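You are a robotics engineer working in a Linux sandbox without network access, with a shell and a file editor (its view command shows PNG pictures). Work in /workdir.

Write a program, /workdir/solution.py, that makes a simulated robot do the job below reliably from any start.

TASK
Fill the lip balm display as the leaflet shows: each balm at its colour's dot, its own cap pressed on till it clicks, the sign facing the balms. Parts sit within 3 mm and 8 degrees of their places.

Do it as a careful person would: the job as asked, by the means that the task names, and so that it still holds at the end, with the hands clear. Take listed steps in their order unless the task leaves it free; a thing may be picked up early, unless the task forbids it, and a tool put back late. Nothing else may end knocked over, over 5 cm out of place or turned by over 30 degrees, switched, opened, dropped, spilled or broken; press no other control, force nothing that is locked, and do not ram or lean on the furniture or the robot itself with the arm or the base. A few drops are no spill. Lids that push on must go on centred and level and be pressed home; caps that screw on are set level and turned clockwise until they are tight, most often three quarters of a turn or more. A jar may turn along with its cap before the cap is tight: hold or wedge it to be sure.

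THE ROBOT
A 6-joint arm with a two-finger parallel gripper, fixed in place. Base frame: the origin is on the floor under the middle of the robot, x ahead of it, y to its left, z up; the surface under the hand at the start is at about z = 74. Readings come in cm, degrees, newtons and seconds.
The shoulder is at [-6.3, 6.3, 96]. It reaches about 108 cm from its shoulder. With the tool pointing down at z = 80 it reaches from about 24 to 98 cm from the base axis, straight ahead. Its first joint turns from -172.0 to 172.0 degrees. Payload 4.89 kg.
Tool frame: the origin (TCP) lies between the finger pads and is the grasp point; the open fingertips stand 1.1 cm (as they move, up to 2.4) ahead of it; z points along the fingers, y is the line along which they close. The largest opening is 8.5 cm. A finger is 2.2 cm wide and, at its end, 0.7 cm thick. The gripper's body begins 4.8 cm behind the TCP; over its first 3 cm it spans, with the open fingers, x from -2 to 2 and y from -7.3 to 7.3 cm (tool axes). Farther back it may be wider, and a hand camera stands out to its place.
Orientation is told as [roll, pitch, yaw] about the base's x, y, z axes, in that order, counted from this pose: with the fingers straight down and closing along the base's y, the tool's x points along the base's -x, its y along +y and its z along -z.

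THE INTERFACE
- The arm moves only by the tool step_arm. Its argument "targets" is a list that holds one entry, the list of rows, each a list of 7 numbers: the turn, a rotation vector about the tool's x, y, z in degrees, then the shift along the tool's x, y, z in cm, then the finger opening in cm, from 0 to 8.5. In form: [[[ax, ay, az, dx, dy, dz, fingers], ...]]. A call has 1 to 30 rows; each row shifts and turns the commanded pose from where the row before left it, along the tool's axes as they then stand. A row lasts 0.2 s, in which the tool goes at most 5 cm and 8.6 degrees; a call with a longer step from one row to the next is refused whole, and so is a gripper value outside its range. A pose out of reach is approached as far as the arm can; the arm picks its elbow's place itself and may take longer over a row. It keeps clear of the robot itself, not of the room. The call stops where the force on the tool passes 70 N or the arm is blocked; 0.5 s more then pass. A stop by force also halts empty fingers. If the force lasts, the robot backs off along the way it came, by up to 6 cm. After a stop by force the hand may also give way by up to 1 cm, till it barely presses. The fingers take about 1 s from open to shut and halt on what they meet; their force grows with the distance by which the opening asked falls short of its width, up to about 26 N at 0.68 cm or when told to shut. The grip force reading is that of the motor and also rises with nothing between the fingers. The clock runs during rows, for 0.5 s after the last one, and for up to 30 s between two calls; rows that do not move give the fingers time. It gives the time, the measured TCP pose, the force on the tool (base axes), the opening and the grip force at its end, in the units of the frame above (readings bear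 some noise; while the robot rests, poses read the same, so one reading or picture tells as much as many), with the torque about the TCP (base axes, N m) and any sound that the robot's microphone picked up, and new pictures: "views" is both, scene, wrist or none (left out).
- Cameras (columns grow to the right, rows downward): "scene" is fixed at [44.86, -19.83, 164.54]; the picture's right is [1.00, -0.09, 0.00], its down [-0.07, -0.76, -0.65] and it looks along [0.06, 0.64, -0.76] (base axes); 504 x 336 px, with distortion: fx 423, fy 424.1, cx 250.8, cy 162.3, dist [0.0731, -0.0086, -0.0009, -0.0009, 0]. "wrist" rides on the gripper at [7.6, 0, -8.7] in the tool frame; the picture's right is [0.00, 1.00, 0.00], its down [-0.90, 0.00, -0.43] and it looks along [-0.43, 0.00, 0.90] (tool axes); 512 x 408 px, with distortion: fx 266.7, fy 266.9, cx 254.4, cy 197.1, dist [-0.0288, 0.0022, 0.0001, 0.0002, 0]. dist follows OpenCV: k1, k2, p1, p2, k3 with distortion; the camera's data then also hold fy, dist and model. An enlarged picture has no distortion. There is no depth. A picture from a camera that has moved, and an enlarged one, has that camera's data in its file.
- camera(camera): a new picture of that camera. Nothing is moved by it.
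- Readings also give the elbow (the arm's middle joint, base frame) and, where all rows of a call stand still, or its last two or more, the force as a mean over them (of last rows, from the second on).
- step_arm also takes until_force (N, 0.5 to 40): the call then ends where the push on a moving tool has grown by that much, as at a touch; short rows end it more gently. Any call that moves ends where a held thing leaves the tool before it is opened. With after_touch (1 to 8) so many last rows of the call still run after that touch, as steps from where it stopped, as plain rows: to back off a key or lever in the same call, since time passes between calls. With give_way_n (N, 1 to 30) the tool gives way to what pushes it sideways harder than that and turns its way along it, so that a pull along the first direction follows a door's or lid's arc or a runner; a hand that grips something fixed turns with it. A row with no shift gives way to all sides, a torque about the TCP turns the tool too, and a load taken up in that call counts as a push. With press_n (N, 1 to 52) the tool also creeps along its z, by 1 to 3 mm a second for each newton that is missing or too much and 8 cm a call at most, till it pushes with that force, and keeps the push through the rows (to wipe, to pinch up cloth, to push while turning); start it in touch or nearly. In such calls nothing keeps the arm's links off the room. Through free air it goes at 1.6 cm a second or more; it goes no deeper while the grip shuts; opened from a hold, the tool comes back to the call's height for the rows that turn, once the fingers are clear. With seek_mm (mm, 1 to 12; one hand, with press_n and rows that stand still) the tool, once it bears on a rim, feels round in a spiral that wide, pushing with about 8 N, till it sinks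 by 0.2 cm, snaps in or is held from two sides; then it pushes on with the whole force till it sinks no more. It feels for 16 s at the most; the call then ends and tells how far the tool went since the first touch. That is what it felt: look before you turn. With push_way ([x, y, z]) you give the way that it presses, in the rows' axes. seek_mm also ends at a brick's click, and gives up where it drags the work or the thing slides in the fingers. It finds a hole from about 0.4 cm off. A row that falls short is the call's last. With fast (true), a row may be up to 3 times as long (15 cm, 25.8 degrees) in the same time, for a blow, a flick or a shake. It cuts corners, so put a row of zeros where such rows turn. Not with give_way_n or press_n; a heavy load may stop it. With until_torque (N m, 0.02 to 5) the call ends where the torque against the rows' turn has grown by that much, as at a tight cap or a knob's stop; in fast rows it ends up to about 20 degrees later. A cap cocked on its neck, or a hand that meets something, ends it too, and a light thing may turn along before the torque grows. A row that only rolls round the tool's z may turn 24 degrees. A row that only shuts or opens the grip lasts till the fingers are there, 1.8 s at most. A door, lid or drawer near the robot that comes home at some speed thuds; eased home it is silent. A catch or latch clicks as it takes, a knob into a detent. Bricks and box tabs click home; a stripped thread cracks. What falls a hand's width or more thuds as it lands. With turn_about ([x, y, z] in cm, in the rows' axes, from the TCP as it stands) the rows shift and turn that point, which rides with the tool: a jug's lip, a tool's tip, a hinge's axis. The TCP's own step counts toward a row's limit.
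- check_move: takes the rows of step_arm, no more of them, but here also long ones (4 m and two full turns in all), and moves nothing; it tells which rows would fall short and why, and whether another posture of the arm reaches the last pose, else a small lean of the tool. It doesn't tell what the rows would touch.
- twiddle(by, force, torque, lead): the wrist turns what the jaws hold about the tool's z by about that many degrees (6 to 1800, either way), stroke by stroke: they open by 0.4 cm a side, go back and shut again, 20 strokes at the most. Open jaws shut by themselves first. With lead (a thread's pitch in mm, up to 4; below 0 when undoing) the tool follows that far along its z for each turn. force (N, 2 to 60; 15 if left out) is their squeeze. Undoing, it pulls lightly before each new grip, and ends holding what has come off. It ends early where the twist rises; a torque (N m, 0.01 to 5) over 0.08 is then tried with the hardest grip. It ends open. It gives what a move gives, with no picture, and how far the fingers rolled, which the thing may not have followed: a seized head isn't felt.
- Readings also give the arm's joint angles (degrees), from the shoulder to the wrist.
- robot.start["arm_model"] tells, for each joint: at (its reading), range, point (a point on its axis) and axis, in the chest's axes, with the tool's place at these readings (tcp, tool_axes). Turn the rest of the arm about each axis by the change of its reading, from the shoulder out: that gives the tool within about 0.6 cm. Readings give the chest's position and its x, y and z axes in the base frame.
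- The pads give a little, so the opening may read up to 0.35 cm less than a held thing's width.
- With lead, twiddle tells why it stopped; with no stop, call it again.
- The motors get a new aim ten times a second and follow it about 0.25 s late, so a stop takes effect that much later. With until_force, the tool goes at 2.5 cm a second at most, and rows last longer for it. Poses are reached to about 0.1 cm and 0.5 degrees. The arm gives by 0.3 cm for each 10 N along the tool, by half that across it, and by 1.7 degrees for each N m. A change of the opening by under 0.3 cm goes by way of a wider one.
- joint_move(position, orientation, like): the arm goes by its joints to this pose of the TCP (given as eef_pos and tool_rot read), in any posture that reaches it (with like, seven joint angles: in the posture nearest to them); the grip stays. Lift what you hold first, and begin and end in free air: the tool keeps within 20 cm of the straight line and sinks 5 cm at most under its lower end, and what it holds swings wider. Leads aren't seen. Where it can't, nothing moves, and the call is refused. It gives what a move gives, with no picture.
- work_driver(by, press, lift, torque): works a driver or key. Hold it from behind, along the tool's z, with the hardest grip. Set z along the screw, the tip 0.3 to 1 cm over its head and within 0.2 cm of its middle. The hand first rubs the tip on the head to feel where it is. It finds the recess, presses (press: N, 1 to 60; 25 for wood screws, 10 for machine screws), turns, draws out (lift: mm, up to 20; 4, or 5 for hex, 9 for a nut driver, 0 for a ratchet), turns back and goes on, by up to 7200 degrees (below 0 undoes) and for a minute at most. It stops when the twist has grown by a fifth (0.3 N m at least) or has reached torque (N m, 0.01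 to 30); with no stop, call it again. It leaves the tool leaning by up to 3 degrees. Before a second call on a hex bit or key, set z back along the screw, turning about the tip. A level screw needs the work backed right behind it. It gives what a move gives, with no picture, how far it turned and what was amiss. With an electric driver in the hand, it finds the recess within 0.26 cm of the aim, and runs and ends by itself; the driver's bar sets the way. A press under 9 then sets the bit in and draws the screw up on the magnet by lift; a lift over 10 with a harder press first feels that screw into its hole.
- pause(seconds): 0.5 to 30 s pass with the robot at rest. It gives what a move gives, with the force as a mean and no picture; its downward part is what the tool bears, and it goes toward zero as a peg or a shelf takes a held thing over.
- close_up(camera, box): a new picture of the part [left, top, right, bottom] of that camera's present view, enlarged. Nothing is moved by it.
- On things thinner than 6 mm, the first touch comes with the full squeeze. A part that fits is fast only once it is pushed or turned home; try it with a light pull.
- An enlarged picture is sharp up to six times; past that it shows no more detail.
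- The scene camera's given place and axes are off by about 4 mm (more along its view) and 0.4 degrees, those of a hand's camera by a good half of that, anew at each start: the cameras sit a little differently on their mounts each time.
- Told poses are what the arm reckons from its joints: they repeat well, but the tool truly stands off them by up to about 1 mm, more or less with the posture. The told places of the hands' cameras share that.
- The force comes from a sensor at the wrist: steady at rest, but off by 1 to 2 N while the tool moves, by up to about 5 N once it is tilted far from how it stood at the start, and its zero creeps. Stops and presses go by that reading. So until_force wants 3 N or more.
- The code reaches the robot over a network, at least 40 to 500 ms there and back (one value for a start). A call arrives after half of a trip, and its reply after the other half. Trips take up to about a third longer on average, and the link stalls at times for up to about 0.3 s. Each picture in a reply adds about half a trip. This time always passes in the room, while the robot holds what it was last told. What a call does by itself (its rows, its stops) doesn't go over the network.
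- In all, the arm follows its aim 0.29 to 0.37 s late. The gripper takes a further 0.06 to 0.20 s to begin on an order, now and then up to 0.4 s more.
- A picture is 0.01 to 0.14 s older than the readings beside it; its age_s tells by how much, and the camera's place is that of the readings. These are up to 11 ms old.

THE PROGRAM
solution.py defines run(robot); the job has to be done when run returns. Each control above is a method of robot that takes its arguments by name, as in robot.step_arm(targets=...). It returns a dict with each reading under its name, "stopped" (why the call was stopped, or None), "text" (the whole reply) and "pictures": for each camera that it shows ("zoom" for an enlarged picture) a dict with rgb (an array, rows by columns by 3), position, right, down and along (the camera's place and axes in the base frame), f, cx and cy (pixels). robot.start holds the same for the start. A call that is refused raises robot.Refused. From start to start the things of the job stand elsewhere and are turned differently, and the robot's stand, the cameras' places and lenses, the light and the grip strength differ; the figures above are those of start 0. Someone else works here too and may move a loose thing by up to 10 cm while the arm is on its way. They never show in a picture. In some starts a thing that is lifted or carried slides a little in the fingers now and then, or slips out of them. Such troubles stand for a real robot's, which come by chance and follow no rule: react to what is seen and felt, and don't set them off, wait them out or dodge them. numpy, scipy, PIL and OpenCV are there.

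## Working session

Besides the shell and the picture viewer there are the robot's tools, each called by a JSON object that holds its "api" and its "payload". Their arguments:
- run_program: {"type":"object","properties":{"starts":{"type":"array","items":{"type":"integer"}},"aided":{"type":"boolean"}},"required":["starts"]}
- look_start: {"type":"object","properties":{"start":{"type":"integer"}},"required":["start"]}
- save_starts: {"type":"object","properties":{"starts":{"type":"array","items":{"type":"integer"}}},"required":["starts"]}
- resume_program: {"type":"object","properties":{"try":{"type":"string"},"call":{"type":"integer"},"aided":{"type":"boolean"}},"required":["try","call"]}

Start 0 reads:
t: 0.0
eef_pos: [14.42, 46.11, 103.82]
tool_rot: [0.0, 0.0, 0.0]
force: [0.0, 0.0, 0.0]
wrist_torque: [0.0, 0.0, 0.0]
width: 8.5
gripper_force: 0.1
joint angles: [63.0, -3.9, 0.0, 109.3, 105.4, 90.0, 63.1]
elbow: [4.1, -2.3, 138.41]
chest position: [0.0, 0.0, 96.02]
chest axes: [[1.0, 0.0, 0.0], [0.0, 1.0, 0.0], [0.0, 0.0, 1.0]]
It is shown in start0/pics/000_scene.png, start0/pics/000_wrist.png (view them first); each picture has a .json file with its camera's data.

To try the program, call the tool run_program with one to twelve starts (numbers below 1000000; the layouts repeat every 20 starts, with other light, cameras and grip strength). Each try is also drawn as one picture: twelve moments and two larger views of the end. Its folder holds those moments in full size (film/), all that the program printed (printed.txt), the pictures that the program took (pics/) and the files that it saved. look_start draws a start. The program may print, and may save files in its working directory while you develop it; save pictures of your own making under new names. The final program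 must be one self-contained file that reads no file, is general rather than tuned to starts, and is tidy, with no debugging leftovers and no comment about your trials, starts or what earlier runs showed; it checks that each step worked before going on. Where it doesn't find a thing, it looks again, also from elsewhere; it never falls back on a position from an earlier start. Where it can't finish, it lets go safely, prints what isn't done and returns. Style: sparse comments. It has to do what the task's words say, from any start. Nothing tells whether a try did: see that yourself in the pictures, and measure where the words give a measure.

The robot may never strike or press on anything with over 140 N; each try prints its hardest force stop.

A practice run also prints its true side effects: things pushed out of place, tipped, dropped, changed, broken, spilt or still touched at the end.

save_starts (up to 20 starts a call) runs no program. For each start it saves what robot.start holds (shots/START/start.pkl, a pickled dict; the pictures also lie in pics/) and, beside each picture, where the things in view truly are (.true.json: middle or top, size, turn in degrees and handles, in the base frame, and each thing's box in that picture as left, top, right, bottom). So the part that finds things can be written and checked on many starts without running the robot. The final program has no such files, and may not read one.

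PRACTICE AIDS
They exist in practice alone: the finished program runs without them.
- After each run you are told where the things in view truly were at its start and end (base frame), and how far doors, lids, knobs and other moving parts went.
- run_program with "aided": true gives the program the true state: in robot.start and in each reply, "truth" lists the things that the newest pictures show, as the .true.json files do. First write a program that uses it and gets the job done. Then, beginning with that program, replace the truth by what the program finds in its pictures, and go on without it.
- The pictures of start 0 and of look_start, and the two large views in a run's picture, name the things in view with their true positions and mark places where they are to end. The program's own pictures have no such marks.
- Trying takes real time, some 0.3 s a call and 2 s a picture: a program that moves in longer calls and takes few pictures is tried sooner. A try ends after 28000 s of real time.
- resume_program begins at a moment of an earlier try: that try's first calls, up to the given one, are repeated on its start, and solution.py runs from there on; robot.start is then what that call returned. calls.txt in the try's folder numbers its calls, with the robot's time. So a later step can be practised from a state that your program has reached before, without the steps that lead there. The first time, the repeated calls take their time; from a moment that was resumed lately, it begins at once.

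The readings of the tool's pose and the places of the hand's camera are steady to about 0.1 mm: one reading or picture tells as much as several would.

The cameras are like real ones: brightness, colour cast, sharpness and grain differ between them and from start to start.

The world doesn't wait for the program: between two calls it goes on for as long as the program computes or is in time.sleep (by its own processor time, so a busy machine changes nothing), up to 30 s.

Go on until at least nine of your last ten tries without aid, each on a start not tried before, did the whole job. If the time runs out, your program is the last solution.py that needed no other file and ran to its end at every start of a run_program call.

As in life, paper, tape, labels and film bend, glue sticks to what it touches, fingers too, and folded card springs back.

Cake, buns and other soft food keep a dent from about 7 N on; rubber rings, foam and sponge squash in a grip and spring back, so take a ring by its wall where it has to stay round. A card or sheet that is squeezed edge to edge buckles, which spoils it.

```bash
cd /workdir; ls -laR . | head -50; cat start0/pics/*.json
```

```text
.:
total 16
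drwxr-xr-x  4 agent agent 4096 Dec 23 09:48 .
drwxr-xr-x 22 root  root  4096 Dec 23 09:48 ..
drwxr-xr-x  2 agent agent 4096 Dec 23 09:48 pics
drwxr-xr-x  3 agent agent 4096 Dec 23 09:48 start0

./pics:
total 8
drwxr-xr-x 2 agent agent 4096 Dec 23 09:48 .
drwxr-xr-x 4 agent agent 4096 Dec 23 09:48 ..

./start0:
total 12
drwxr-xr-x 3 agent agent 4096 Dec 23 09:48 .
drwxr-xr-x 4 agent agent 4096 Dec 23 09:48 ..
drwxr-xr-x 2 agent agent 4096 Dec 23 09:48 pics

./start0/pics:
total 548
drwxr-xr-x 2 agent agent   4096 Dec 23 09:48 .
drwxr-xr-x 3 agent agent   4096 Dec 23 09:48 ..
-rw-r--r-- 1 agent agent    275 Jan  1  1970 000_scene.json
-rw-r--r-- 1 agent agent 243307 Jan  1  1970 000_scene.png
-rw-r--r-- 1 agent agent    267 Jan  1  1970 000_wrist.json
-rw-r--r-- 1 agent agent 297154 Jan  1  1970 000_wrist.png
{"position": [44.86, -19.83, 164.54], "right": [0.9957, -0.093, 0.0], "down": [-0.071, -0.7593, -0.6469], "along": [0.0602, 0.6441, -0.7626], "f": 423.0, "cx": 250.8, "cy": 162.3, "fy": 424.1, "dist": [0.0731, -0.0086, -0.0009, -0.0009, 0], "model": "radial", "age_s": 0.018}{"position": [6.8, 46.14, 112.56], "right": [0.0005, 1.0, 0.0004], "down": [0.9033, -0.0006, 0.429], "along": [0.429, 0.0002, -0.9033], "f": 266.7, "cx": 254.4, "cy": 197.1, "fy": 266.9, "dist": [-0.0288, 0.0022, 0.0001, 0.0002, 0], "model": "radial", "age_s": 0.046}
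```

View /workdir/start0/pics/000_scene.png

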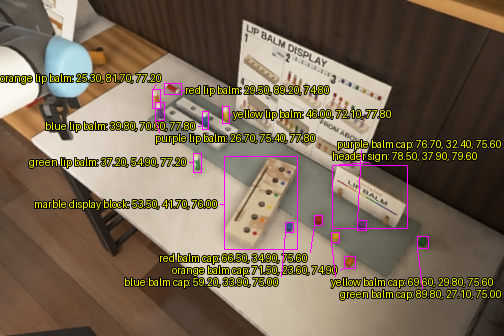

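View /workdir/start0/pics/000_wrist.png

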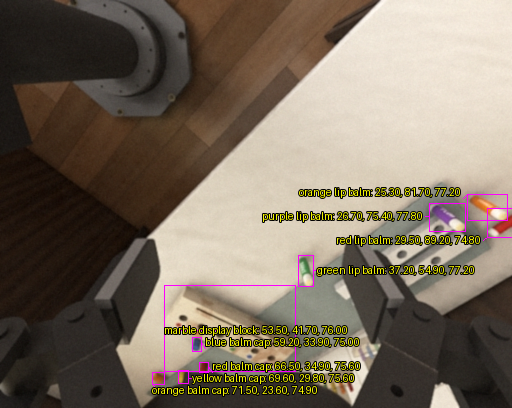

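{"api": "save_starts", "payload": {"starts": [0,1,2,3,4,5,6,7,8,9,10,11,12,13,14,15,16,17,18,19]}}

```text
shots/0: start.pkl, pics/000_scene.true.json, pics/000_wrist.true.json
shots/1: start.pkl, pics/000_scene.true.json, pics/000_wrist.true.json
shots/2: start.pkl, pics/000_scene.true.json, pics/000_wrist.true.json
shots/3: start.pkl, pics/000_scene.true.json, pics/000_wrist.true.json
shots/4: start.pkl, pics/000_scene.true.json, pics/000_wrist.true.json
shots/5: start.pkl, pics/000_scene.true.json, pics/000_wrist.true.json
shots/6: start.pkl, pics/000_scene.true.json, pics/000_wrist.true.json
shots/7: start.pkl, pics/000_scene.true.json, pics/000_wrist.true.json
shots/8: start.pkl, pics/000_scene.true.json, pics/000_wrist.true.json
shots/9: start.pkl, pics/000_scene.true.json, pics/000_wrist.true.json
shots/10: start.pkl, pics/000_scene.true.json, pics/000_wrist.true.json
shots/11: start.pkl, pics/000_scene.true.json, pics/000_wrist.true.json
shots/12: start.pkl, pics/000_scene.true.json, pics/000_wrist.true.json
shots/13: start.pkl, pics/000_scene.true.json, pics/000_wrist.true.json
shots/14: start.pkl, pics/000_scene.true.json, pics/000_wrist.true.json
shots/15: start.pkl, pics/000_scene.true.json, pics/000_wrist.true.json
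shots/16: start.pkl, pics/000_scene.true.json, pics/000_wrist.true.json
shots/17: start.pkl, pics/000_scene.true.json, pics/000_wrist.true.json
shots/18: start.pkl, pics/000_scene.true.json, pics/000_wrist.true.json
shots/19: start.pkl, pics/000_scene.true.json, pics/000_wrist.true.json
```

```bash
cd /workdir; ls -R shots | head -30; nproc; free -g; python3 -c "import cv2,scipy,numpy;print(cv2.__version__,scipy.__version__,numpy.__version__)"; pip list 2>/dev/null
```

```text
shots:
0
1
10
11
12
13
14
15
16
17
18
19
2
3
4
5
6
7
8
9

shots/0:
pics
start.pkl

shots/0/pics:
000_scene.json
000_scene.png
000_scene.true.json
2
               total        used        free      shared  buff/cache   available
Mem:               3           0           3           0           0           3
Swap:              0           0           0
4.12.0 1.16.1 2.3.5
```

```bash
cd /workdir; cat shots/0/pics/000_scene.true.json; echo; python3 -c "
import pickle
s=pickle.load(open('shots/0/start.pkl','rb'))
for k,v in s.items():
    if k=='pictures':
        for c,p in v.items(): print(c,{a:(b if a!='rgb' else b.shape) for a,b in p.items()})
    else: print(k,v)
"
python3 -c "
from PIL import Image
for j in range(0,20,4):
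    im=Image.new('RGB',(1008*2,672*2))
    for i in range(4):
        im.paste(Image.open(f'shots/{j+i}/pics/000_scene.png').resize((1008,672),Image.LANCZOS),((i%2)*1008,(i//2)*672))
    im.save(f'pics/sheet{j}.png')
"
```

```text
{"time_s": 0.0, "things": [{"name": "marble display block", "centre": [53.5, 41.7, 76.0], "size": [25.0, 8.0, 3.0], "yaw": 58.0, "tilt": 2, "foot_top_z": [74.0, 78.1], "box": [224, 156, 297, 249]}, {"name": "red lip balm", "centre": [29.5, 89.2, 74.8], "size": [1.6, 1.6, 6.4], "yaw": -134.0, "tilt": 90, "foot_top_z": [73.7, 75.9], "box": [164, 83, 181, 94]}, {"name": "orange lip balm", "centre": [25.3, 81.7, 77.2], "size": [1.6, 1.6, 6.4], "yaw": 132.0, "tilt": 0, "foot_top_z": [74.0, 80.4], "box": [152, 89, 160, 108]}, {"name": "yellow lip balm", "centre": [46.0, 72.1, 77.8], "size": [1.6, 1.6, 6.4], "yaw": 127.0, "tilt": 0, "foot_top_z": [74.6, 81.0], "box": [222, 106, 229, 123]}, {"name": "green lip balm", "centre": [37.2, 54.9, 77.2], "size": [1.6, 1.6, 6.4], "yaw": 136.0, "tilt": 0, "foot_top_z": [74.0, 80.4], "box": [193, 153, 201, 172]}, {"name": "blue lip balm", "centre": [39.8, 70.6, 77.8], "size": [1.6, 1.6, 6.4], "yaw": -108.0, "tilt": 0, "foot_top_z": [74.6, 81.0], "box": [202, 111, 208, 129]}, {"name": "purple lip balm", "centre": [26.7, 75.4, 77.8], "size": [1.6, 1.6, 6.4], "yaw": 96.0, "tilt": 0, "foot_top_z": [74.6, 81.0], "box": [155, 102, 164, 120]}, {"name": "header sign", "centre": [78.5, 37.9, 79.6], "size": [18.0, 0.4, 10.0], "yaw": -45.0, "tilt": 0, "foot_top_z": [74.6, 84.6], "box": [332, 165, 407, 228]}, {"name": "red balm cap", "centre": [66.5, 34.9, 75.6], "size": [1.7, 1.7, 2.0], "yaw": -45.0, "tilt": 0, "foot_top_z": [74.6, 76.6], "box": [314, 215, 322, 225]}, {"name": "orange balm cap", "centre": [71.5, 23.6, 74.9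], "size": [1.7, 1.7, 2.0], "yaw": 135.0, "tilt": 90, "foot_top_z": [73.7, 76.1], "box": [344, 256, 355, 268]}, {"name": "yellow balm cap", "centre": [69.6, 29.8, 75.6], "size": [1.7, 1.7, 2.0], "yaw": 152.0, "tilt": 0, "foot_top_z": [74.6, 76.6], "box": [331, 232, 339, 242]}, {"name": "green balm cap", "centre": [89.8, 27.1, 75.0], "size": [1.7, 1.7, 2.0], "yaw": -7.0, "tilt": 0, "foot_top_z": [74.0, 76.0], "box": [417, 236, 428, 248]}, {"name": "blue balm cap", "centre": [59.2, 33.9, 75.0], "size": [1.7, 1.7, 2.0], "yaw": -134.0, "tilt": 0, "foot_top_z": [74.0, 76.0], "box": [285, 222, 293, 232]}, {"name": "purple balm cap", "centre": [76.7, 32.4, 75.6], "size": [1.7, 1.7, 2.0], "yaw": -45.0, "tilt": 0, "foot_top_z": [74.6, 76.6], "box": [357, 220, 366, 230]}]}
stopped None
text t: 0.0
eef_pos: [14.42, 46.11, 103.82]
tool_rot: [0.0, 0.0, 0.0]
force: [0.0, 0.0, 0.0]
wrist_torque: [0.0, 0.0, 0.0]
width: 8.5
gripper_force: 0.1
joint angles: [63.0, -3.9, 0.0, 109.3, 105.4, 90.0, 63.1]
elbow: [4.1, -2.3, 138.41]
chest position: [0.0, 0.0, 96.02]
chest axes: [[1.0, 0.0, 0.0], [0.0, 1.0, 0.0], [0.0, 0.0, 1.0]]
t 0.0
eef_pos [14.42, 46.11, 103.82]
tool_rot [0.0, 0.0, 0.0]
force [0.0, 0.0, 0.0]
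wrist_torque [0.0, 0.0, 0.0]
width 8.5
gripper_force 0.1
joint angles [63.0, -3.9, 0.0, 109.3, 105.4, 90.0, 63.1]
elbow [4.1, -2.3, 138.41]
chest position [0.0, 0.0, 96.02]
chest axes [[1.0, 0.0, 0.0], [0.0, 1.0, 0.0], [0.0, 0.0, 1.0]]
scene {'position': array([ 44.86, -19.83, 164.54]), 'right': array([ 0.9957, -0.093 ,  0.    ]), 'down': array([-0.071 , -0.7593, -0.6469]), 'along': array([ 0.0602,  0.6441, -0.7626]), 'f': 423.0, 'cx': 250.8, 'cy': 162.3, 'fy': 424.1, 'dist': array([ 0.0731, -0.0086, -0.0009, -0.0009,  0.    ]), 'model': 'radial', 'age_s': 0.018, 'rgb': (336, 504, 3)}
wrist {'position': array([  6.8 ,  46.14, 112.56]), 'right': array([5.e-04, 1.e+00, 4.e-04]), 'down': array([ 9.033e-01, -6.000e-04,  4.290e-01]), 'along': array([ 4.290e-01,  2.000e-04, -9.033e-01]), 'f': 266.7, 'cx': 254.4, 'cy': 197.1, 'fy': 266.9, 'dist': array([-0.0288,  0.0022,  0.0001,  0.0002,  0.    ]), 'model': 'radial', 'age_s': 0.046, 'rgb': (408, 512, 3)}
arm_model {'at': [63.04, -3.92, 0.0, 109.31, 105.44, 89.98, 63.06], 'range': [[-170.0, 170.0], [-95.0, 112.0], [0.0, 0.0], [2.0, 164.0], [-66.0, 273.0], [-170.0, 170.0], [-175.0, 175.0]], 'point': [[6.0, 0.0, 0.0], [-6.3, 6.26, 0.0], [-6.3, 6.26, 0.0], [4.06, -2.27, 42.4], [21.19, 31.42, 31.99], [9.87, 37.17, 31.99], [14.41, 46.1, 22.0]], 'axis': [[0.0, 0.0, 1.0], [-0.8913, 0.4533, 0.0], [0.0, 0.0, 0.0], [-0.8913, 0.4533, 0.0], [0.8913, -0.4533, 0.0], [-0.4533, -0.8913, -0.0007], [0.0, 0.0008, -1.0]], 'slides': [False, False, False, False, False, False, False], 'tcp': [14.41, 46.11, 7.8], 'tool_axes': [[-1.0, 0.0004, 0.0], [0.0004, 1.0, 0.0008], [0.0, 0.0008, -1.0]]}
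```

View /workdir/pics/sheet0.png

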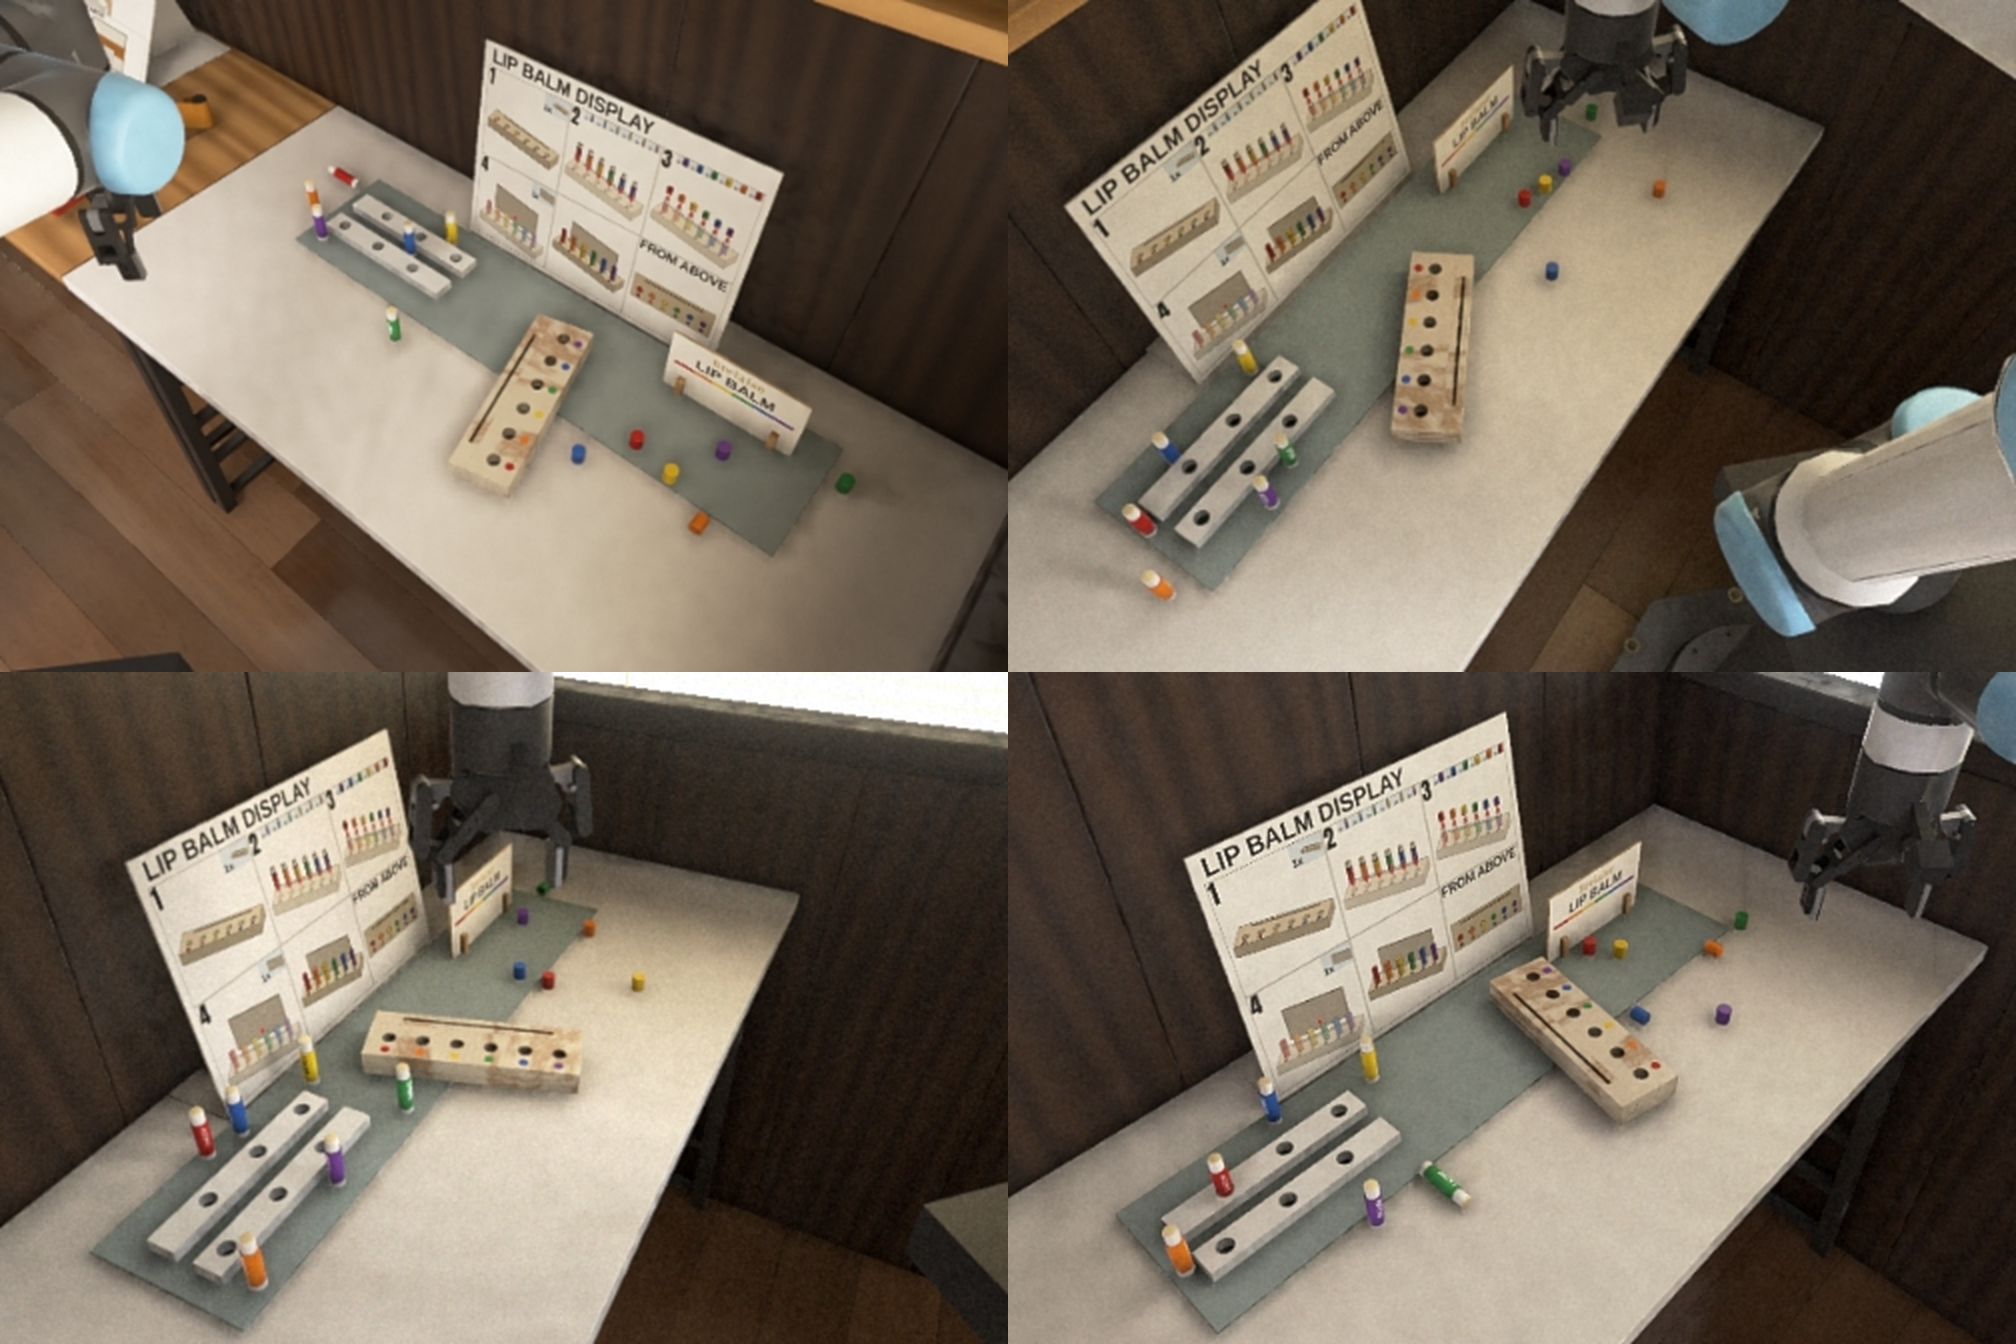

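```bash
cd /workdir; python3 -c "
import json,pickle
for i in range(20):
    s=pickle.load(open(f'shots/{i}/start.pkl','rb'))
    T={}
    for c in ('scene','wrist'):
        for t in json.load(open(f'shots/{i}/pics/000_{c}.true.json'))['things']: T[t['name']]=t
    print('==',i,s['eef_pos'],s['tool_rot'],'cam',s['pictures']['scene']['position'],s['pictures']['scene']['f'],s['pictures']['wrist']['f'],s['chest position'],len(T))
    o=[]
    for n,t in T.items():
        sh=n.replace(' lip balm','B').replace(' balm cap','C').replace('marble display ','').replace('header ','')
        o.append(f\"{sh}({t['centre'][0]:.0f},{t['centre'][1]:.0f},{t['centre'][2]:.1f})\"+(f\"y{t['yaw']:.0f}\" if sh in('block','sign') or t['tilt']>5 else '')+(f\"T{t['tilt']}\" if t['tilt'] else ''))
    print(' '.join(o))
"
```

```text
== 0 [14.42, 46.11, 103.82] [0.0, 0.0, 0.0] cam [ 44.86 -19.83 164.54] 423.0 266.7 [0.0, 0.0, 96.02] 14
block(54,42,76.0)y58T2 redB(30,89,74.8)y-134T90 orangeB(25,82,77.2) yellowB(46,72,77.8) greenB(37,55,77.2) blueB(40,71,77.8) purpleB(27,75,77.8) sign(78,38,79.6)y-45 redC(66,35,75.6) orangeC(72,24,74.9)y135T90 yellowC(70,30,75.6) greenC(90,27,75.0) blueC(59,34,75.0) purpleC(77,32,75.6)
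== 1 [40.76, 23.12, 108.64] [0.0, 0.0, 0.0] cam [-17.92  43.04 168.99] 441.6 266.7 [0.01, -0.01, 96.0] 16
block(40,41,76.0)y167T3 redB(23,75,77.8) orangeB(16,73,77.2) yellowB(41,64,77.8) greenB(28,60,77.8) blueB(31,72,77.8) purpleB(24,62,77.8) sign(71,31,79.6)y-45 redC(61,26,75.6) orangeC(60,7,75.0) yellowC(63,22,75.6) greenC(76,13,75.0) blueC(49,25,75.0) purpleC(66,19,75.6) lip balm kit board(50,47,75.8) lip balm leaflet(59,58,89.0)
== 2 [38.51, 45.38, 106.35] [-0.1, 0.0, -0.1] cam [-20.84  64.83 139.12] 421.7 266.7 [0.0, -0.01, 96.0] 16
block(54,44,76.1)y-114T3 redB(47,74,77.8) orangeB(30,71,77.8) yellowB(56,63,77.8) greenB(48,54,77.8) blueB(50,71,77.8) purpleB(40,62,77.8) sign(82,34,79.6)y-45 redC(66,30,75.0) orangeC(77,19,75.0) yellowC(62,18,75.0) greenC(91,21,74.9)y44T90 blueC(69,33,75.6) purpleC(82,28,75.6) lip balm kit board(60,50,75.8) lip balm leaflet(70,60,89.0)
== 3 [52.17, 20.52, 100.18] [0.0, 0.0, 0.0] cam [-16.05  53.55 150.93] 456.7 266.7 [0.0, 0.0, 96.01] 14
block(61,45,76.1)y34 redB(40,81,77.8) orangeB(32,84,77.8) yellowB(56,69,77.8) greenB(41,60,74.8)y-45T90 blueB(50,78,77.8) purpleB(37,66,77.2) sign(82,41,79.6)y-45 redC(78,42,75.6) orangeC(78,26,74.9)y-47T90 yellowC(77,38,75.6) greenC(83,21,75.0) blueC(65,37,74.9)y-45T90 purpleC(65,27,75.0)
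== 4 [31.47, 46.32, 103.32] [0.0, 0.0, 0.0] cam [-37.24  76.78 106.43] 456.7 266.7 [0.01, 0.0, 95.99] 16
block(50,39,76.1)y-45 redB(18,68,77.2) orangeB(22,59,77.8) yellowB(39,60,77.8) greenB(28,47,77.2) blueB(34,59,77.8) purpleB(26,56,77.8) sign(71,24,79.6)y-45 redC(54,23,75.6) orangeC(70,10,75.6) yellowC(58,12,75.0) greenC(76,11,75.6) blueC(39,26,75.0) purpleC(67,14,75.6) lip balm leaflet(56,54,89.0) lip balm kit board(50,40,75.8)
== 5 [36.83, 22.72, 110.17] [0.1, -0.1, 0.1] cam [-30.55  57.88 142.17] 439.8 266.7 [0.02, -0.0, 95.99] 14
block(52,51,76.1)y-137 redB(30,87,77.2) orangeB(21,78,77.2) yellowB(50,70,77.8) greenB(35,64,77.8) blueB(43,75,77.8) purpleB(28,71,77.8) sign(78,38,79.6)y-45 redC(65,31,74.9)y-42T89 orangeC(72,24,74.9)y136T90 yellowC(70,30,75.6) greenC(76,22,75.6) blueC(64,37,75.6) purpleC(60,30,75.0)
== 6 [12.89, 41.4, 102.98] [0.0, 0.0, 0.0] cam [ 29.37  11.39 181.5 ] 435.5 266.7 [-0.01, -0.01, 96.01] 14
block(40,33,75.5)y124 redB(37,66,77.8) orangeB(22,66,74.8)y-135T90 yellowB(45,61,77.8) greenB(33,53,77.8) blueB(43,65,77.8) purpleB(33,64,77.8) sign(78,24,79.6)y-45 redC(56,15,75.0) orangeC(77,13,75.6) yellowC(70,16,75.6) greenC(64,12,75.0) blueC(63,24,75.6) purpleC(70,10,75.0)
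== 7 [39.08, 36.33, 109.28] [0.0, -0.1, 0.0] cam [-10.73  54.92 146.09] 456.7 266.7 [0.01, 0.0, 95.99] 16
block(58,42,76.1)y49 redB(40,74,77.8) orangeB(34,60,77.2) yellowB(54,65,77.8) greenB(42,53,77.2) blueB(45,69,77.8) purpleB(41,60,77.8) sign(82,34,79.6)y-45 redC(67,32,75.6) orangeC(82,26,75.6) yellowC(70,26,74.9)y131T90 greenC(85,12,75.0) blueC(70,38,75.6) purpleC(64,22,75.0) lip balm kit board(60,50,75.8) lip balm leaflet(70,60,89.0)
== 8 [47.38, 21.4, 107.56] [0.0, 0.0, 0.1] cam [-17.94  34.04 140.63] 442.1 266.7 [0.01, 0.0, 96.01] 15
block(66,37,76.1)y-147 redB(43,75,77.8) orangeB(34,62,77.2) yellowB(60,55,77.8) greenB(47,56,77.8) blueB(48,62,77.8) purpleB(36,57,74.8)y132T90 sign(89,27,79.6)y-45 redC(76,27,75.6) orangeC(83,13,75.0) yellowC(77,20,75.0) greenC(79,7,75.0) blueC(72,25,75.0) purpleC(82,18,75.6) lip balm kit board(68,43,75.8)
== 9 [39.59, 49.73, 105.65] [0.0, 0.0, 0.1] cam [-40.3   62.32 116.12] 447.9 266.7 [0.0, -0.01, 96.01] 16
block(46,34,76.0)y37T2 redB(23,67,74.8)y-128T90 orangeB(25,62,77.8) yellowB(46,60,77.8) greenB(36,49,77.8) blueB(41,59,77.8) purpleB(28,58,77.8) sign(78,24,79.6)y-45 redC(63,19,74.9)y138T90 orangeC(74,12,75.6) yellowC(71,16,75.6) greenC(87,7,75.0) blueC(52,25,75.0) purpleC(75,18,75.6) lip balm leaflet(67,50,89.0) lip balm kit board(57,40,75.8)
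== 10 [54.64, 12.36, 107.04] [0.0, 0.0, 0.0] cam [-34.2   56.95 136.49] 450.8 266.7 [-0.0, 0.02, 96.02] 14
block(53,50,76.1)y-45 redB(33,74,77.8) orangeB(22,74,77.8) yellowB(41,70,77.8) greenB(36,59,77.8) blueB(40,74,77.8) purpleB(31,68,77.8) sign(75,34,79.6)y-45 redC(68,34,75.6) orangeC(68,18,75.0) yellowC(66,28,75.6) greenC(82,19,75.0) blueC(54,35,75.0) purpleC(70,27,75.6)
== 11 [23.85, 58.83, 106.08] [0.0, 0.0, 0.0] cam [ 42.35  13.7  185.56] 456.7 266.7 [0.0, -0.01, 96.01] 14
block(50,43,76.0)y-10T3 redB(36,80,74.8)y43T90 orangeB(33,61,77.2) yellowB(53,61,77.8) greenB(39,54,74.8)y-45T90 blueB(52,67,77.8) purpleB(39,60,77.8) sign(86,31,79.6)y-45 redC(78,31,75.6) orangeC(85,14,75.6) yellowC(73,24,74.9)y133T90 greenC(95,18,75.0) blueC(64,28,75.0) purpleC(73,14,75.0)
== 12 [33.16, 45.72, 100.0] [0.0, 0.1, 0.1] cam [-34.52  48.18 123.72] 456.7 266.7 [0.01, -0.0, 95.97] 16
block(53,38,76.1)y-108 redB(46,70,77.8) orangeB(34,75,77.2) yellowB(50,57,77.8) greenB(42,51,77.8) blueB(45,62,77.8) purpleB(33,56,77.2) sign(82,27,79.6)y-45 redC(63,14,75.0) orangeC(88,12,75.0) yellowC(76,23,75.6) greenC(87,1,75.0) blueC(68,25,75.6) purpleC(81,20,75.6) lip balm kit board(60,43,75.8) lip balm leaflet(70,53,89.0)
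== 13 [15.5, 40.95, 110.13] [0.0, 0.1, -0.1] cam [-39.44  47.4  141.55] 450.5 266.7 [0.01, 0.0, 95.99] 14
block(43,38,76.1)y-116 redB(29,71,77.8) orangeB(16,61,77.8) yellowB(35,54,77.8) greenB(32,49,77.8) blueB(36,65,77.8) purpleB(28,57,77.8) sign(71,24,79.6)y-45 redC(57,20,75.6) orangeC(53,5,75.0) yellowC(48,8,75.0) greenC(77,7,75.0) blueC(43,23,75.0) purpleC(64,13,75.6)
== 14 [53.04, 18.18, 108.2] [0.0, 0.0, 0.0] cam [-22.99  52.28 156.41] 413.5 266.7 [-0.0, -0.0, 96.0] 14
block(44,54,76.1)y51 redB(33,81,77.8) orangeB(18,76,74.8)y134T90 yellowB(47,72,77.8) greenB(37,64,77.8) blueB(39,81,77.8) purpleB(24,75,77.8) sign(75,41,79.6)y-45 redC(62,45,75.6) orangeC(55,25,75.0) yellowC(53,29,75.0) greenC(76,26,75.6) blueC(51,45,75.0) purpleC(72,36,75.6)
== 15 [9.91, 54.56, 102.83] [-0.1, 0.0, 0.1] cam [ 43.43   2.07 179.81] 390.0 266.7 [-0.0, 0.01, 96.03] 14
block(46,52,76.1)y-29 redB(30,82,77.8) orangeB(12,57,77.2) yellowB(39,68,77.8) greenB(28,47,77.2) blueB(39,75,77.8) purpleB(26,67,77.8) sign(71,38,79.6)y-45 redC(61,36,75.6) orangeC(53,26,75.0) yellowC(64,34,75.6) greenC(84,23,75.0) blueC(56,36,75.6) purpleC(66,29,75.6)
== 16 [19.05, 52.95, 102.2] [0.0, 0.0, 0.0] cam [-28.27  47.8  137.54] 439.0 266.7 [-0.01, 0.0, 96.02] 14
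block(45,36,76.0)y53T2 redB(36,72,77.8) orangeB(24,60,77.8) yellowB(52,53,77.8) greenB(32,47,74.8)y139T90 blueB(45,63,77.8) purpleB(35,57,77.8) sign(78,24,79.6)y-45 redC(67,19,75.6) orangeC(77,13,75.6) yellowC(61,11,75.0) greenC(75,7,74.9)y-48T90 blueC(57,29,75.6) purpleC(66,6,75.0)
== 17 [40.77, 16.64, 107.16] [0.0, -0.1, 0.0] cam [ 11.1   24.22 178.15] 456.7 266.7 [-0.02, -0.0, 96.0] 14
block(44,45,76.1)y179T3 redB(36,79,77.8) orangeB(20,79,74.8)y-134T90 yellowB(47,63,77.8) greenB(34,56,77.2) blueB(40,73,77.8) purpleB(24,63,74.8)y136T90 sign(75,34,79.6)y-45 redC(68,33,75.6) orangeC(73,23,75.6) yellowC(63,19,75.0) greenC(78,20,75.6) blueC(57,25,75.0) purpleC(68,21,74.9)y139T90
== 18 [30.74, 33.86, 103.13] [0.0, -0.1, 0.0] cam [ 21.09  18.17 182.32] 456.7 266.7 [-0.0, -0.01, 95.99] 15
block(60,50,76.1)y-45 redB(40,78,77.8) orangeB(24,74,77.2) yellowB(50,64,77.8) greenB(35,58,74.8)y135T90 blueB(46,72,77.8) purpleB(32,62,74.8)y-45T90 sign(82,34,79.6)y-45 redC(68,28,75.0) orangeC(84,18,75.6) yellowC(69,18,75.0) greenC(97,15,75.0) blueC(63,33,75.0) purpleC(75,21,74.9)y-41T90 lip balm kit board(60,50,75.8)
== 19 [55.97, 2.71, 107.33] [0.0, 0.0, 0.0] cam [-29.35  39.72 156.86] 456.7 266.7 [-0.01, -0.01, 96.0] 14
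block(44,49,76.1)y24 redB(36,71,77.8) orangeB(30,86,77.2) yellowB(46,68,77.8) greenB(38,57,77.8) blueB(41,66,77.8) purpleB(24,56,77.2) sign(78,31,79.6)y-45 redC(69,32,75.6) orangeC(77,21,75.6) yellowC(66,23,75.0) greenC(80,15,75.6) blueC(59,24,75.0) purpleC(71,18,75.0)
```

{"api": "look_start", "payload": {"start": 3}}

```text
t: 0.0
eef_pos: [52.17, 20.52, 100.18]
tool_rot: [0.0, 0.0, 0.0]
force: [0.0, 0.0, 0.0]
wrist_torque: [0.0, 0.0, 0.0]
width: 8.51
gripper_force: 0.1
joint angles: [8.6, 2.9, 0.0, 108.1, 111.0, 90.0, 8.5]
elbow: [7.99, 1.0, 138.4]
chest position: [0.0, 0.0, 96.01]
chest axes: [[1.0, 0.0, 0.0], [0.0, 1.0, 0.0], [0.0, 0.0, 1.0]]
pictures: runs/002_start3/pics/000_scene.png, runs/002_start3/pics/000_wrist.png
```

View /workdir/runs/002_start3/pics/000_scene.png

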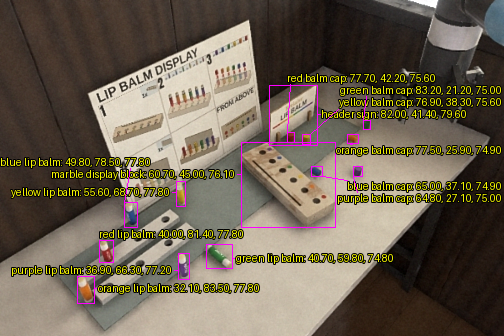

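View /workdir/pics/sheet4.png

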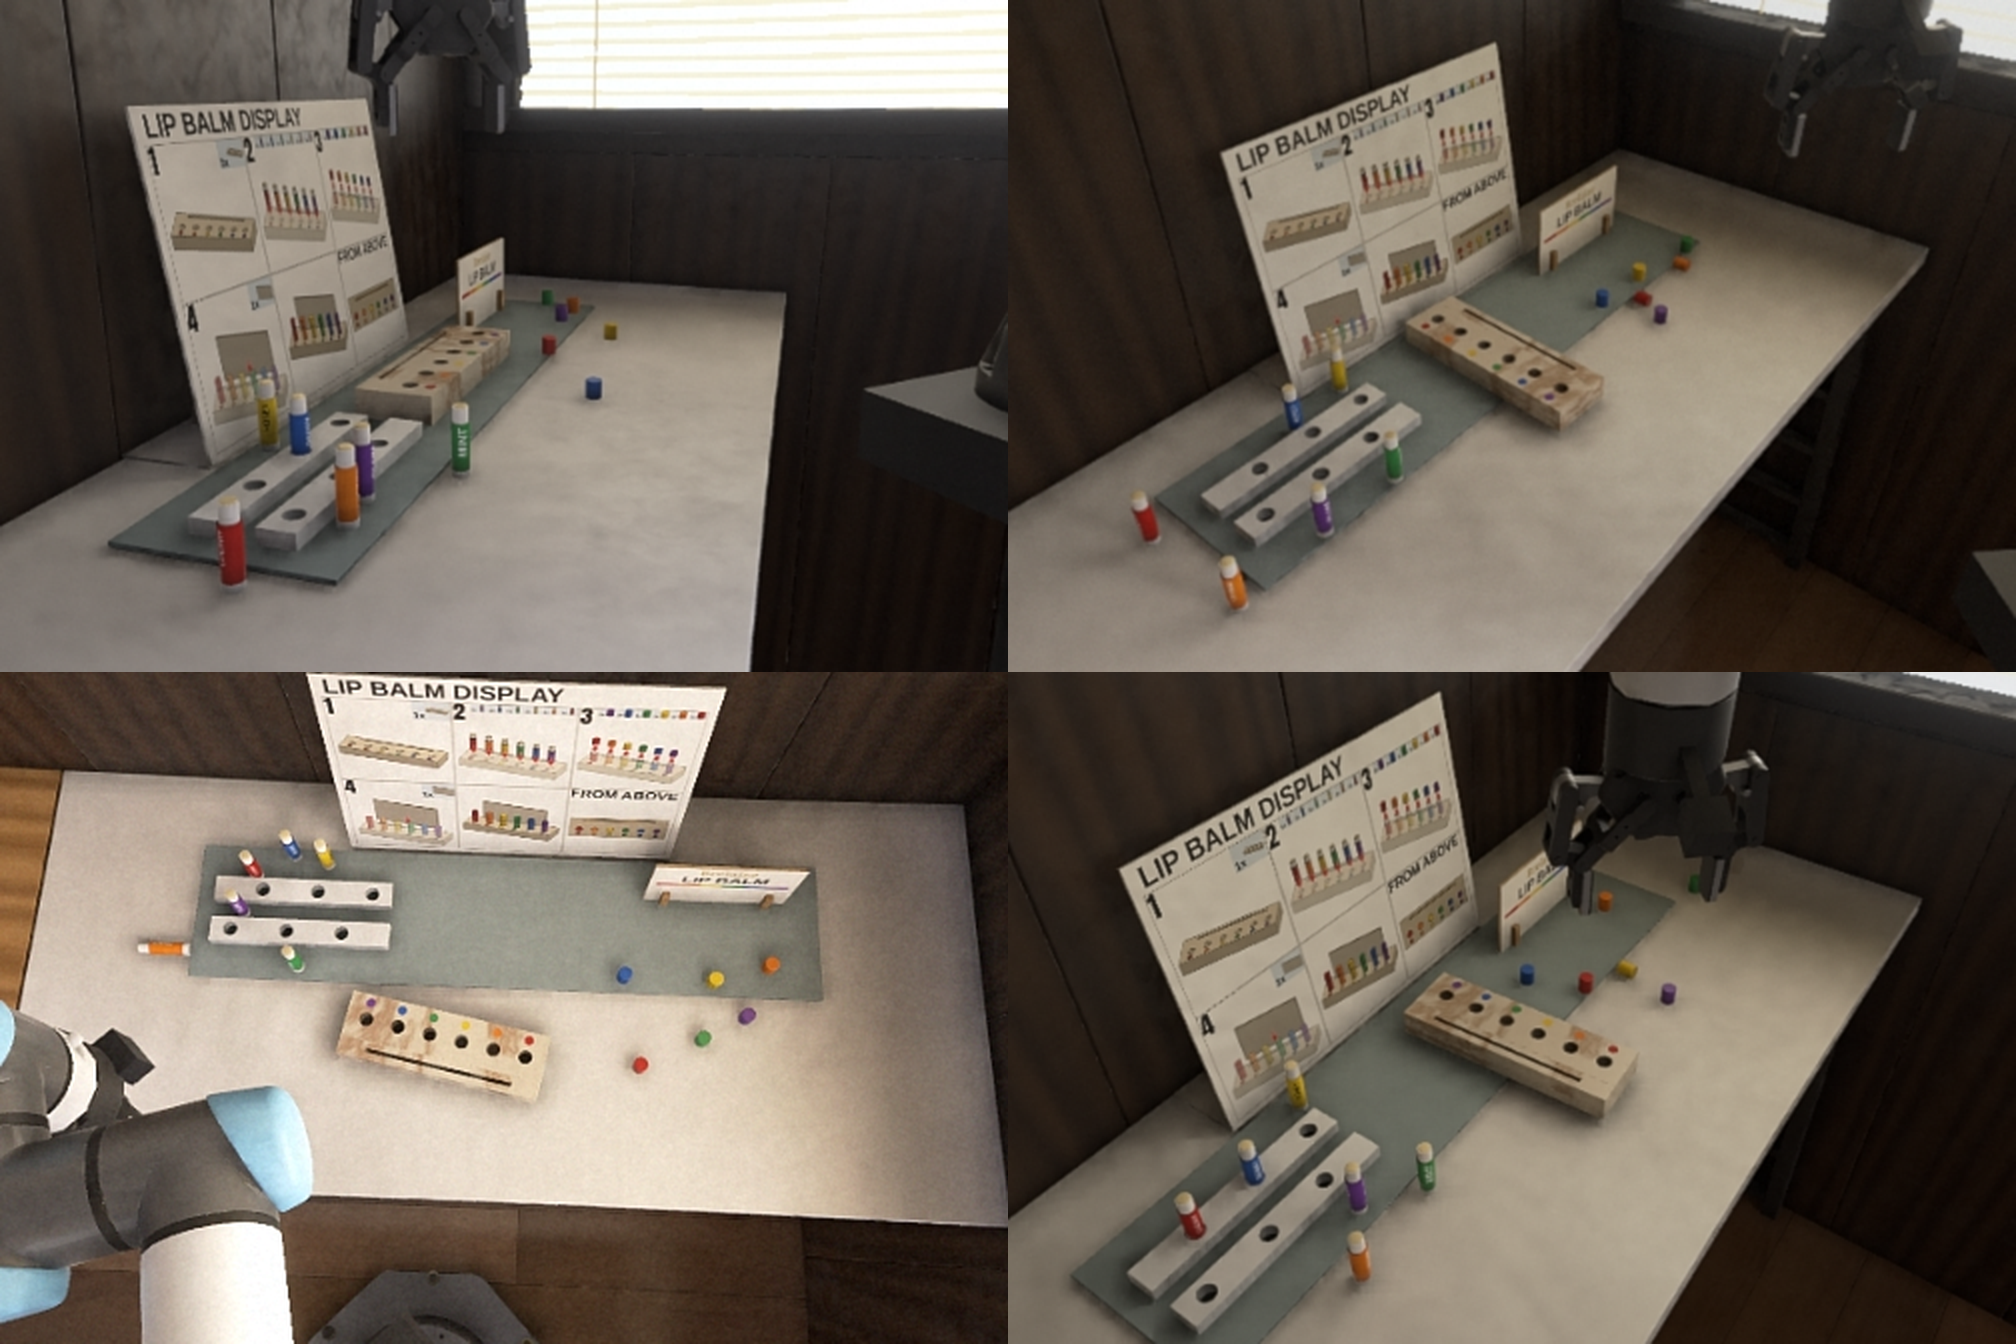

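```bash
cd /workdir; python3 -c "
import json
for t in json.load(open('shots/1/pics/000_wrist.true.json'))['things']+json.load(open('shots/1/pics/000_scene.true.json'))['things']:
    if 'kit' in t['name'] or 'leaf' in t['name']: print(t)
for i in range(20):
  for t in json.load(open(f'shots/{i}/pics/000_scene.true.json'))['things']:
    if 'block' in t['name']: print(i,t)
"
```

```text
{'name': 'lip balm kit board', 'centre': [49.9, 46.7, 75.8], 'size': [80.0, 18.0, 3.6], 'yaw': -45.0, 'tilt': 0, 'foot_top_z': [74.0, 77.6], 'box': [202, 0, 523, 319]}
{'name': 'lip balm leaflet', 'centre': [58.9, 58.5, 89.0], 'size': [42.0, 9.0, 30.1], 'yaw': -45.0, 'tilt': 0, 'foot_top_z': [74.0, 104.1], 'box': [336, 141, 524, 415]}
{'name': 'lip balm kit board', 'centre': [49.9, 46.7, 75.8], 'size': [80.0, 18.0, 3.6], 'yaw': -45.0, 'tilt': 0, 'foot_top_z': [74.0, 77.6], 'box': [43, 45, 297, 297]}
{'name': 'lip balm leaflet', 'centre': [58.9, 58.5, 89.0], 'size': [42.0, 9.0, 30.1], 'yaw': -45.0, 'tilt': 0, 'foot_top_z': [74.0, 104.1], 'box': [26, -15, 202, 193]}
0 {'name': 'marble display block', 'centre': [53.5, 41.7, 76.0], 'size': [25.0, 8.0, 3.0], 'yaw': 58.0, 'tilt': 2, 'foot_top_z': [74.0, 78.1], 'box': [224, 156, 297, 249]}
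1 {'name': 'marble display block', 'centre': [40.2, 41.3, 76.0], 'size': [25.0, 8.0, 3.0], 'yaw': 167.0, 'tilt': 3, 'foot_top_z': [74.0, 78.1], 'box': [192, 126, 232, 222]}
2 {'name': 'marble display block', 'centre': [53.5, 43.9, 76.1], 'size': [25.0, 8.0, 3.0], 'yaw': -114.0, 'tilt': 3, 'foot_top_z': [74.0, 78.2], 'box': [181, 169, 291, 211]}
3 {'name': 'marble display block', 'centre': [60.7, 45.0, 76.1], 'size': [25.0, 8.0, 3.0], 'yaw': 34.0, 'tilt': 0, 'foot_top_z': [74.6, 77.6], 'box': [241, 142, 335, 227]}
4 {'name': 'marble display block', 'centre': [49.5, 39.3, 76.1], 'size': [25.0, 8.0, 3.0], 'yaw': -45.0, 'tilt': 0, 'foot_top_z': [74.6, 77.6], 'box': [177, 162, 255, 213]}
5 {'name': 'marble display block', 'centre': [52.0, 51.3, 76.1], 'size': [25.0, 8.0, 3.0], 'yaw': -137.0, 'tilt': 0, 'foot_top_z': [74.6, 77.6], 'box': [198, 148, 298, 216]}
6 {'name': 'marble display block', 'centre': [39.8, 32.7, 75.5], 'size': [25.0, 8.0, 3.0], 'yaw': 124.0, 'tilt': 0, 'foot_top_z': [74.0, 77.0], 'box': [167, 159, 276, 216]}
7 {'name': 'marble display block', 'centre': [58.4, 41.6, 76.1], 'size': [25.0, 8.0, 3.0], 'yaw': 49.0, 'tilt': 0, 'foot_top_z': [74.6, 77.6], 'box': [197, 150, 316, 223]}
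8 {'name': 'marble display block', 'centre': [66.3, 36.8, 76.1], 'size': [25.0, 8.0, 3.0], 'yaw': -147.0, 'tilt': 0, 'foot_top_z': [74.6, 77.6], 'box': [211, 145, 294, 220]}
9 {'name': 'marble display block', 'centre': [46.0, 34.2, 76.0], 'size': [25.0, 8.0, 3.0], 'yaw': 37.0, 'tilt': 2, 'foot_top_z': [74.0, 78.0], 'box': [207, 175, 322, 231]}
10 {'name': 'marble display block', 'centre': [53.0, 49.9, 76.1], 'size': [25.0, 8.0, 3.0], 'yaw': -45.0, 'tilt': 0, 'foot_top_z': [74.6, 77.6], 'box': [151, 149, 246, 222]}
11 {'name': 'marble display block', 'centre': [50.5, 42.6, 76.0], 'size': [25.0, 8.0, 3.0], 'yaw': -10.0, 'tilt': 3, 'foot_top_z': [74.0, 77.9], 'box': [146, 131, 252, 207]}
12 {'name': 'marble display block', 'centre': [53.3, 38.3, 76.1], 'size': [25.0, 8.0, 3.0], 'yaw': -108.0, 'tilt': 0, 'foot_top_z': [74.6, 77.6], 'box': [202, 196, 322, 238]}
13 {'name': 'marble display block', 'centre': [42.6, 38.2, 76.1], 'size': [25.0, 8.0, 3.0], 'yaw': -116.0, 'tilt': 0, 'foot_top_z': [74.6, 77.6], 'box': [157, 161, 272, 209]}
14 {'name': 'marble display block', 'centre': [44.5, 54.5, 76.1], 'size': [25.0, 8.0, 3.0], 'yaw': 51.0, 'tilt': 0, 'foot_top_z': [74.6, 77.6], 'box': [161, 141, 262, 210]}
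15 {'name': 'marble display block', 'centre': [46.3, 51.7, 76.1], 'size': [25.0, 8.0, 3.0], 'yaw': -29.0, 'tilt': 0, 'foot_top_z': [74.6, 77.6], 'box': [192, 116, 282, 170]}
16 {'name': 'marble display block', 'centre': [45.4, 35.7, 76.0], 'size': [25.0, 8.0, 3.0], 'yaw': 53.0, 'tilt': 2, 'foot_top_z': [74.0, 78.1], 'box': [198, 171, 317, 242]}
17 {'name': 'marble display block', 'centre': [44.4, 44.6, 76.1], 'size': [25.0, 8.0, 3.0], 'yaw': 179.0, 'tilt': 3, 'foot_top_z': [74.0, 78.1], 'box': [215, 129, 302, 233]}
18 {'name': 'marble display block', 'centre': [60.1, 49.9, 76.1], 'size': [25.0, 8.0, 3.0], 'yaw': -45.0, 'tilt': 0, 'foot_top_z': [74.6, 77.6], 'box': [175, 114, 278, 166]}
19 {'name': 'marble display block', 'centre': [44.4, 49.1, 76.1], 'size': [25.0, 8.0, 3.0], 'yaw': 24.0, 'tilt': 0, 'foot_top_z': [74.6, 77.6], 'box': [205, 159, 271, 249]}
```

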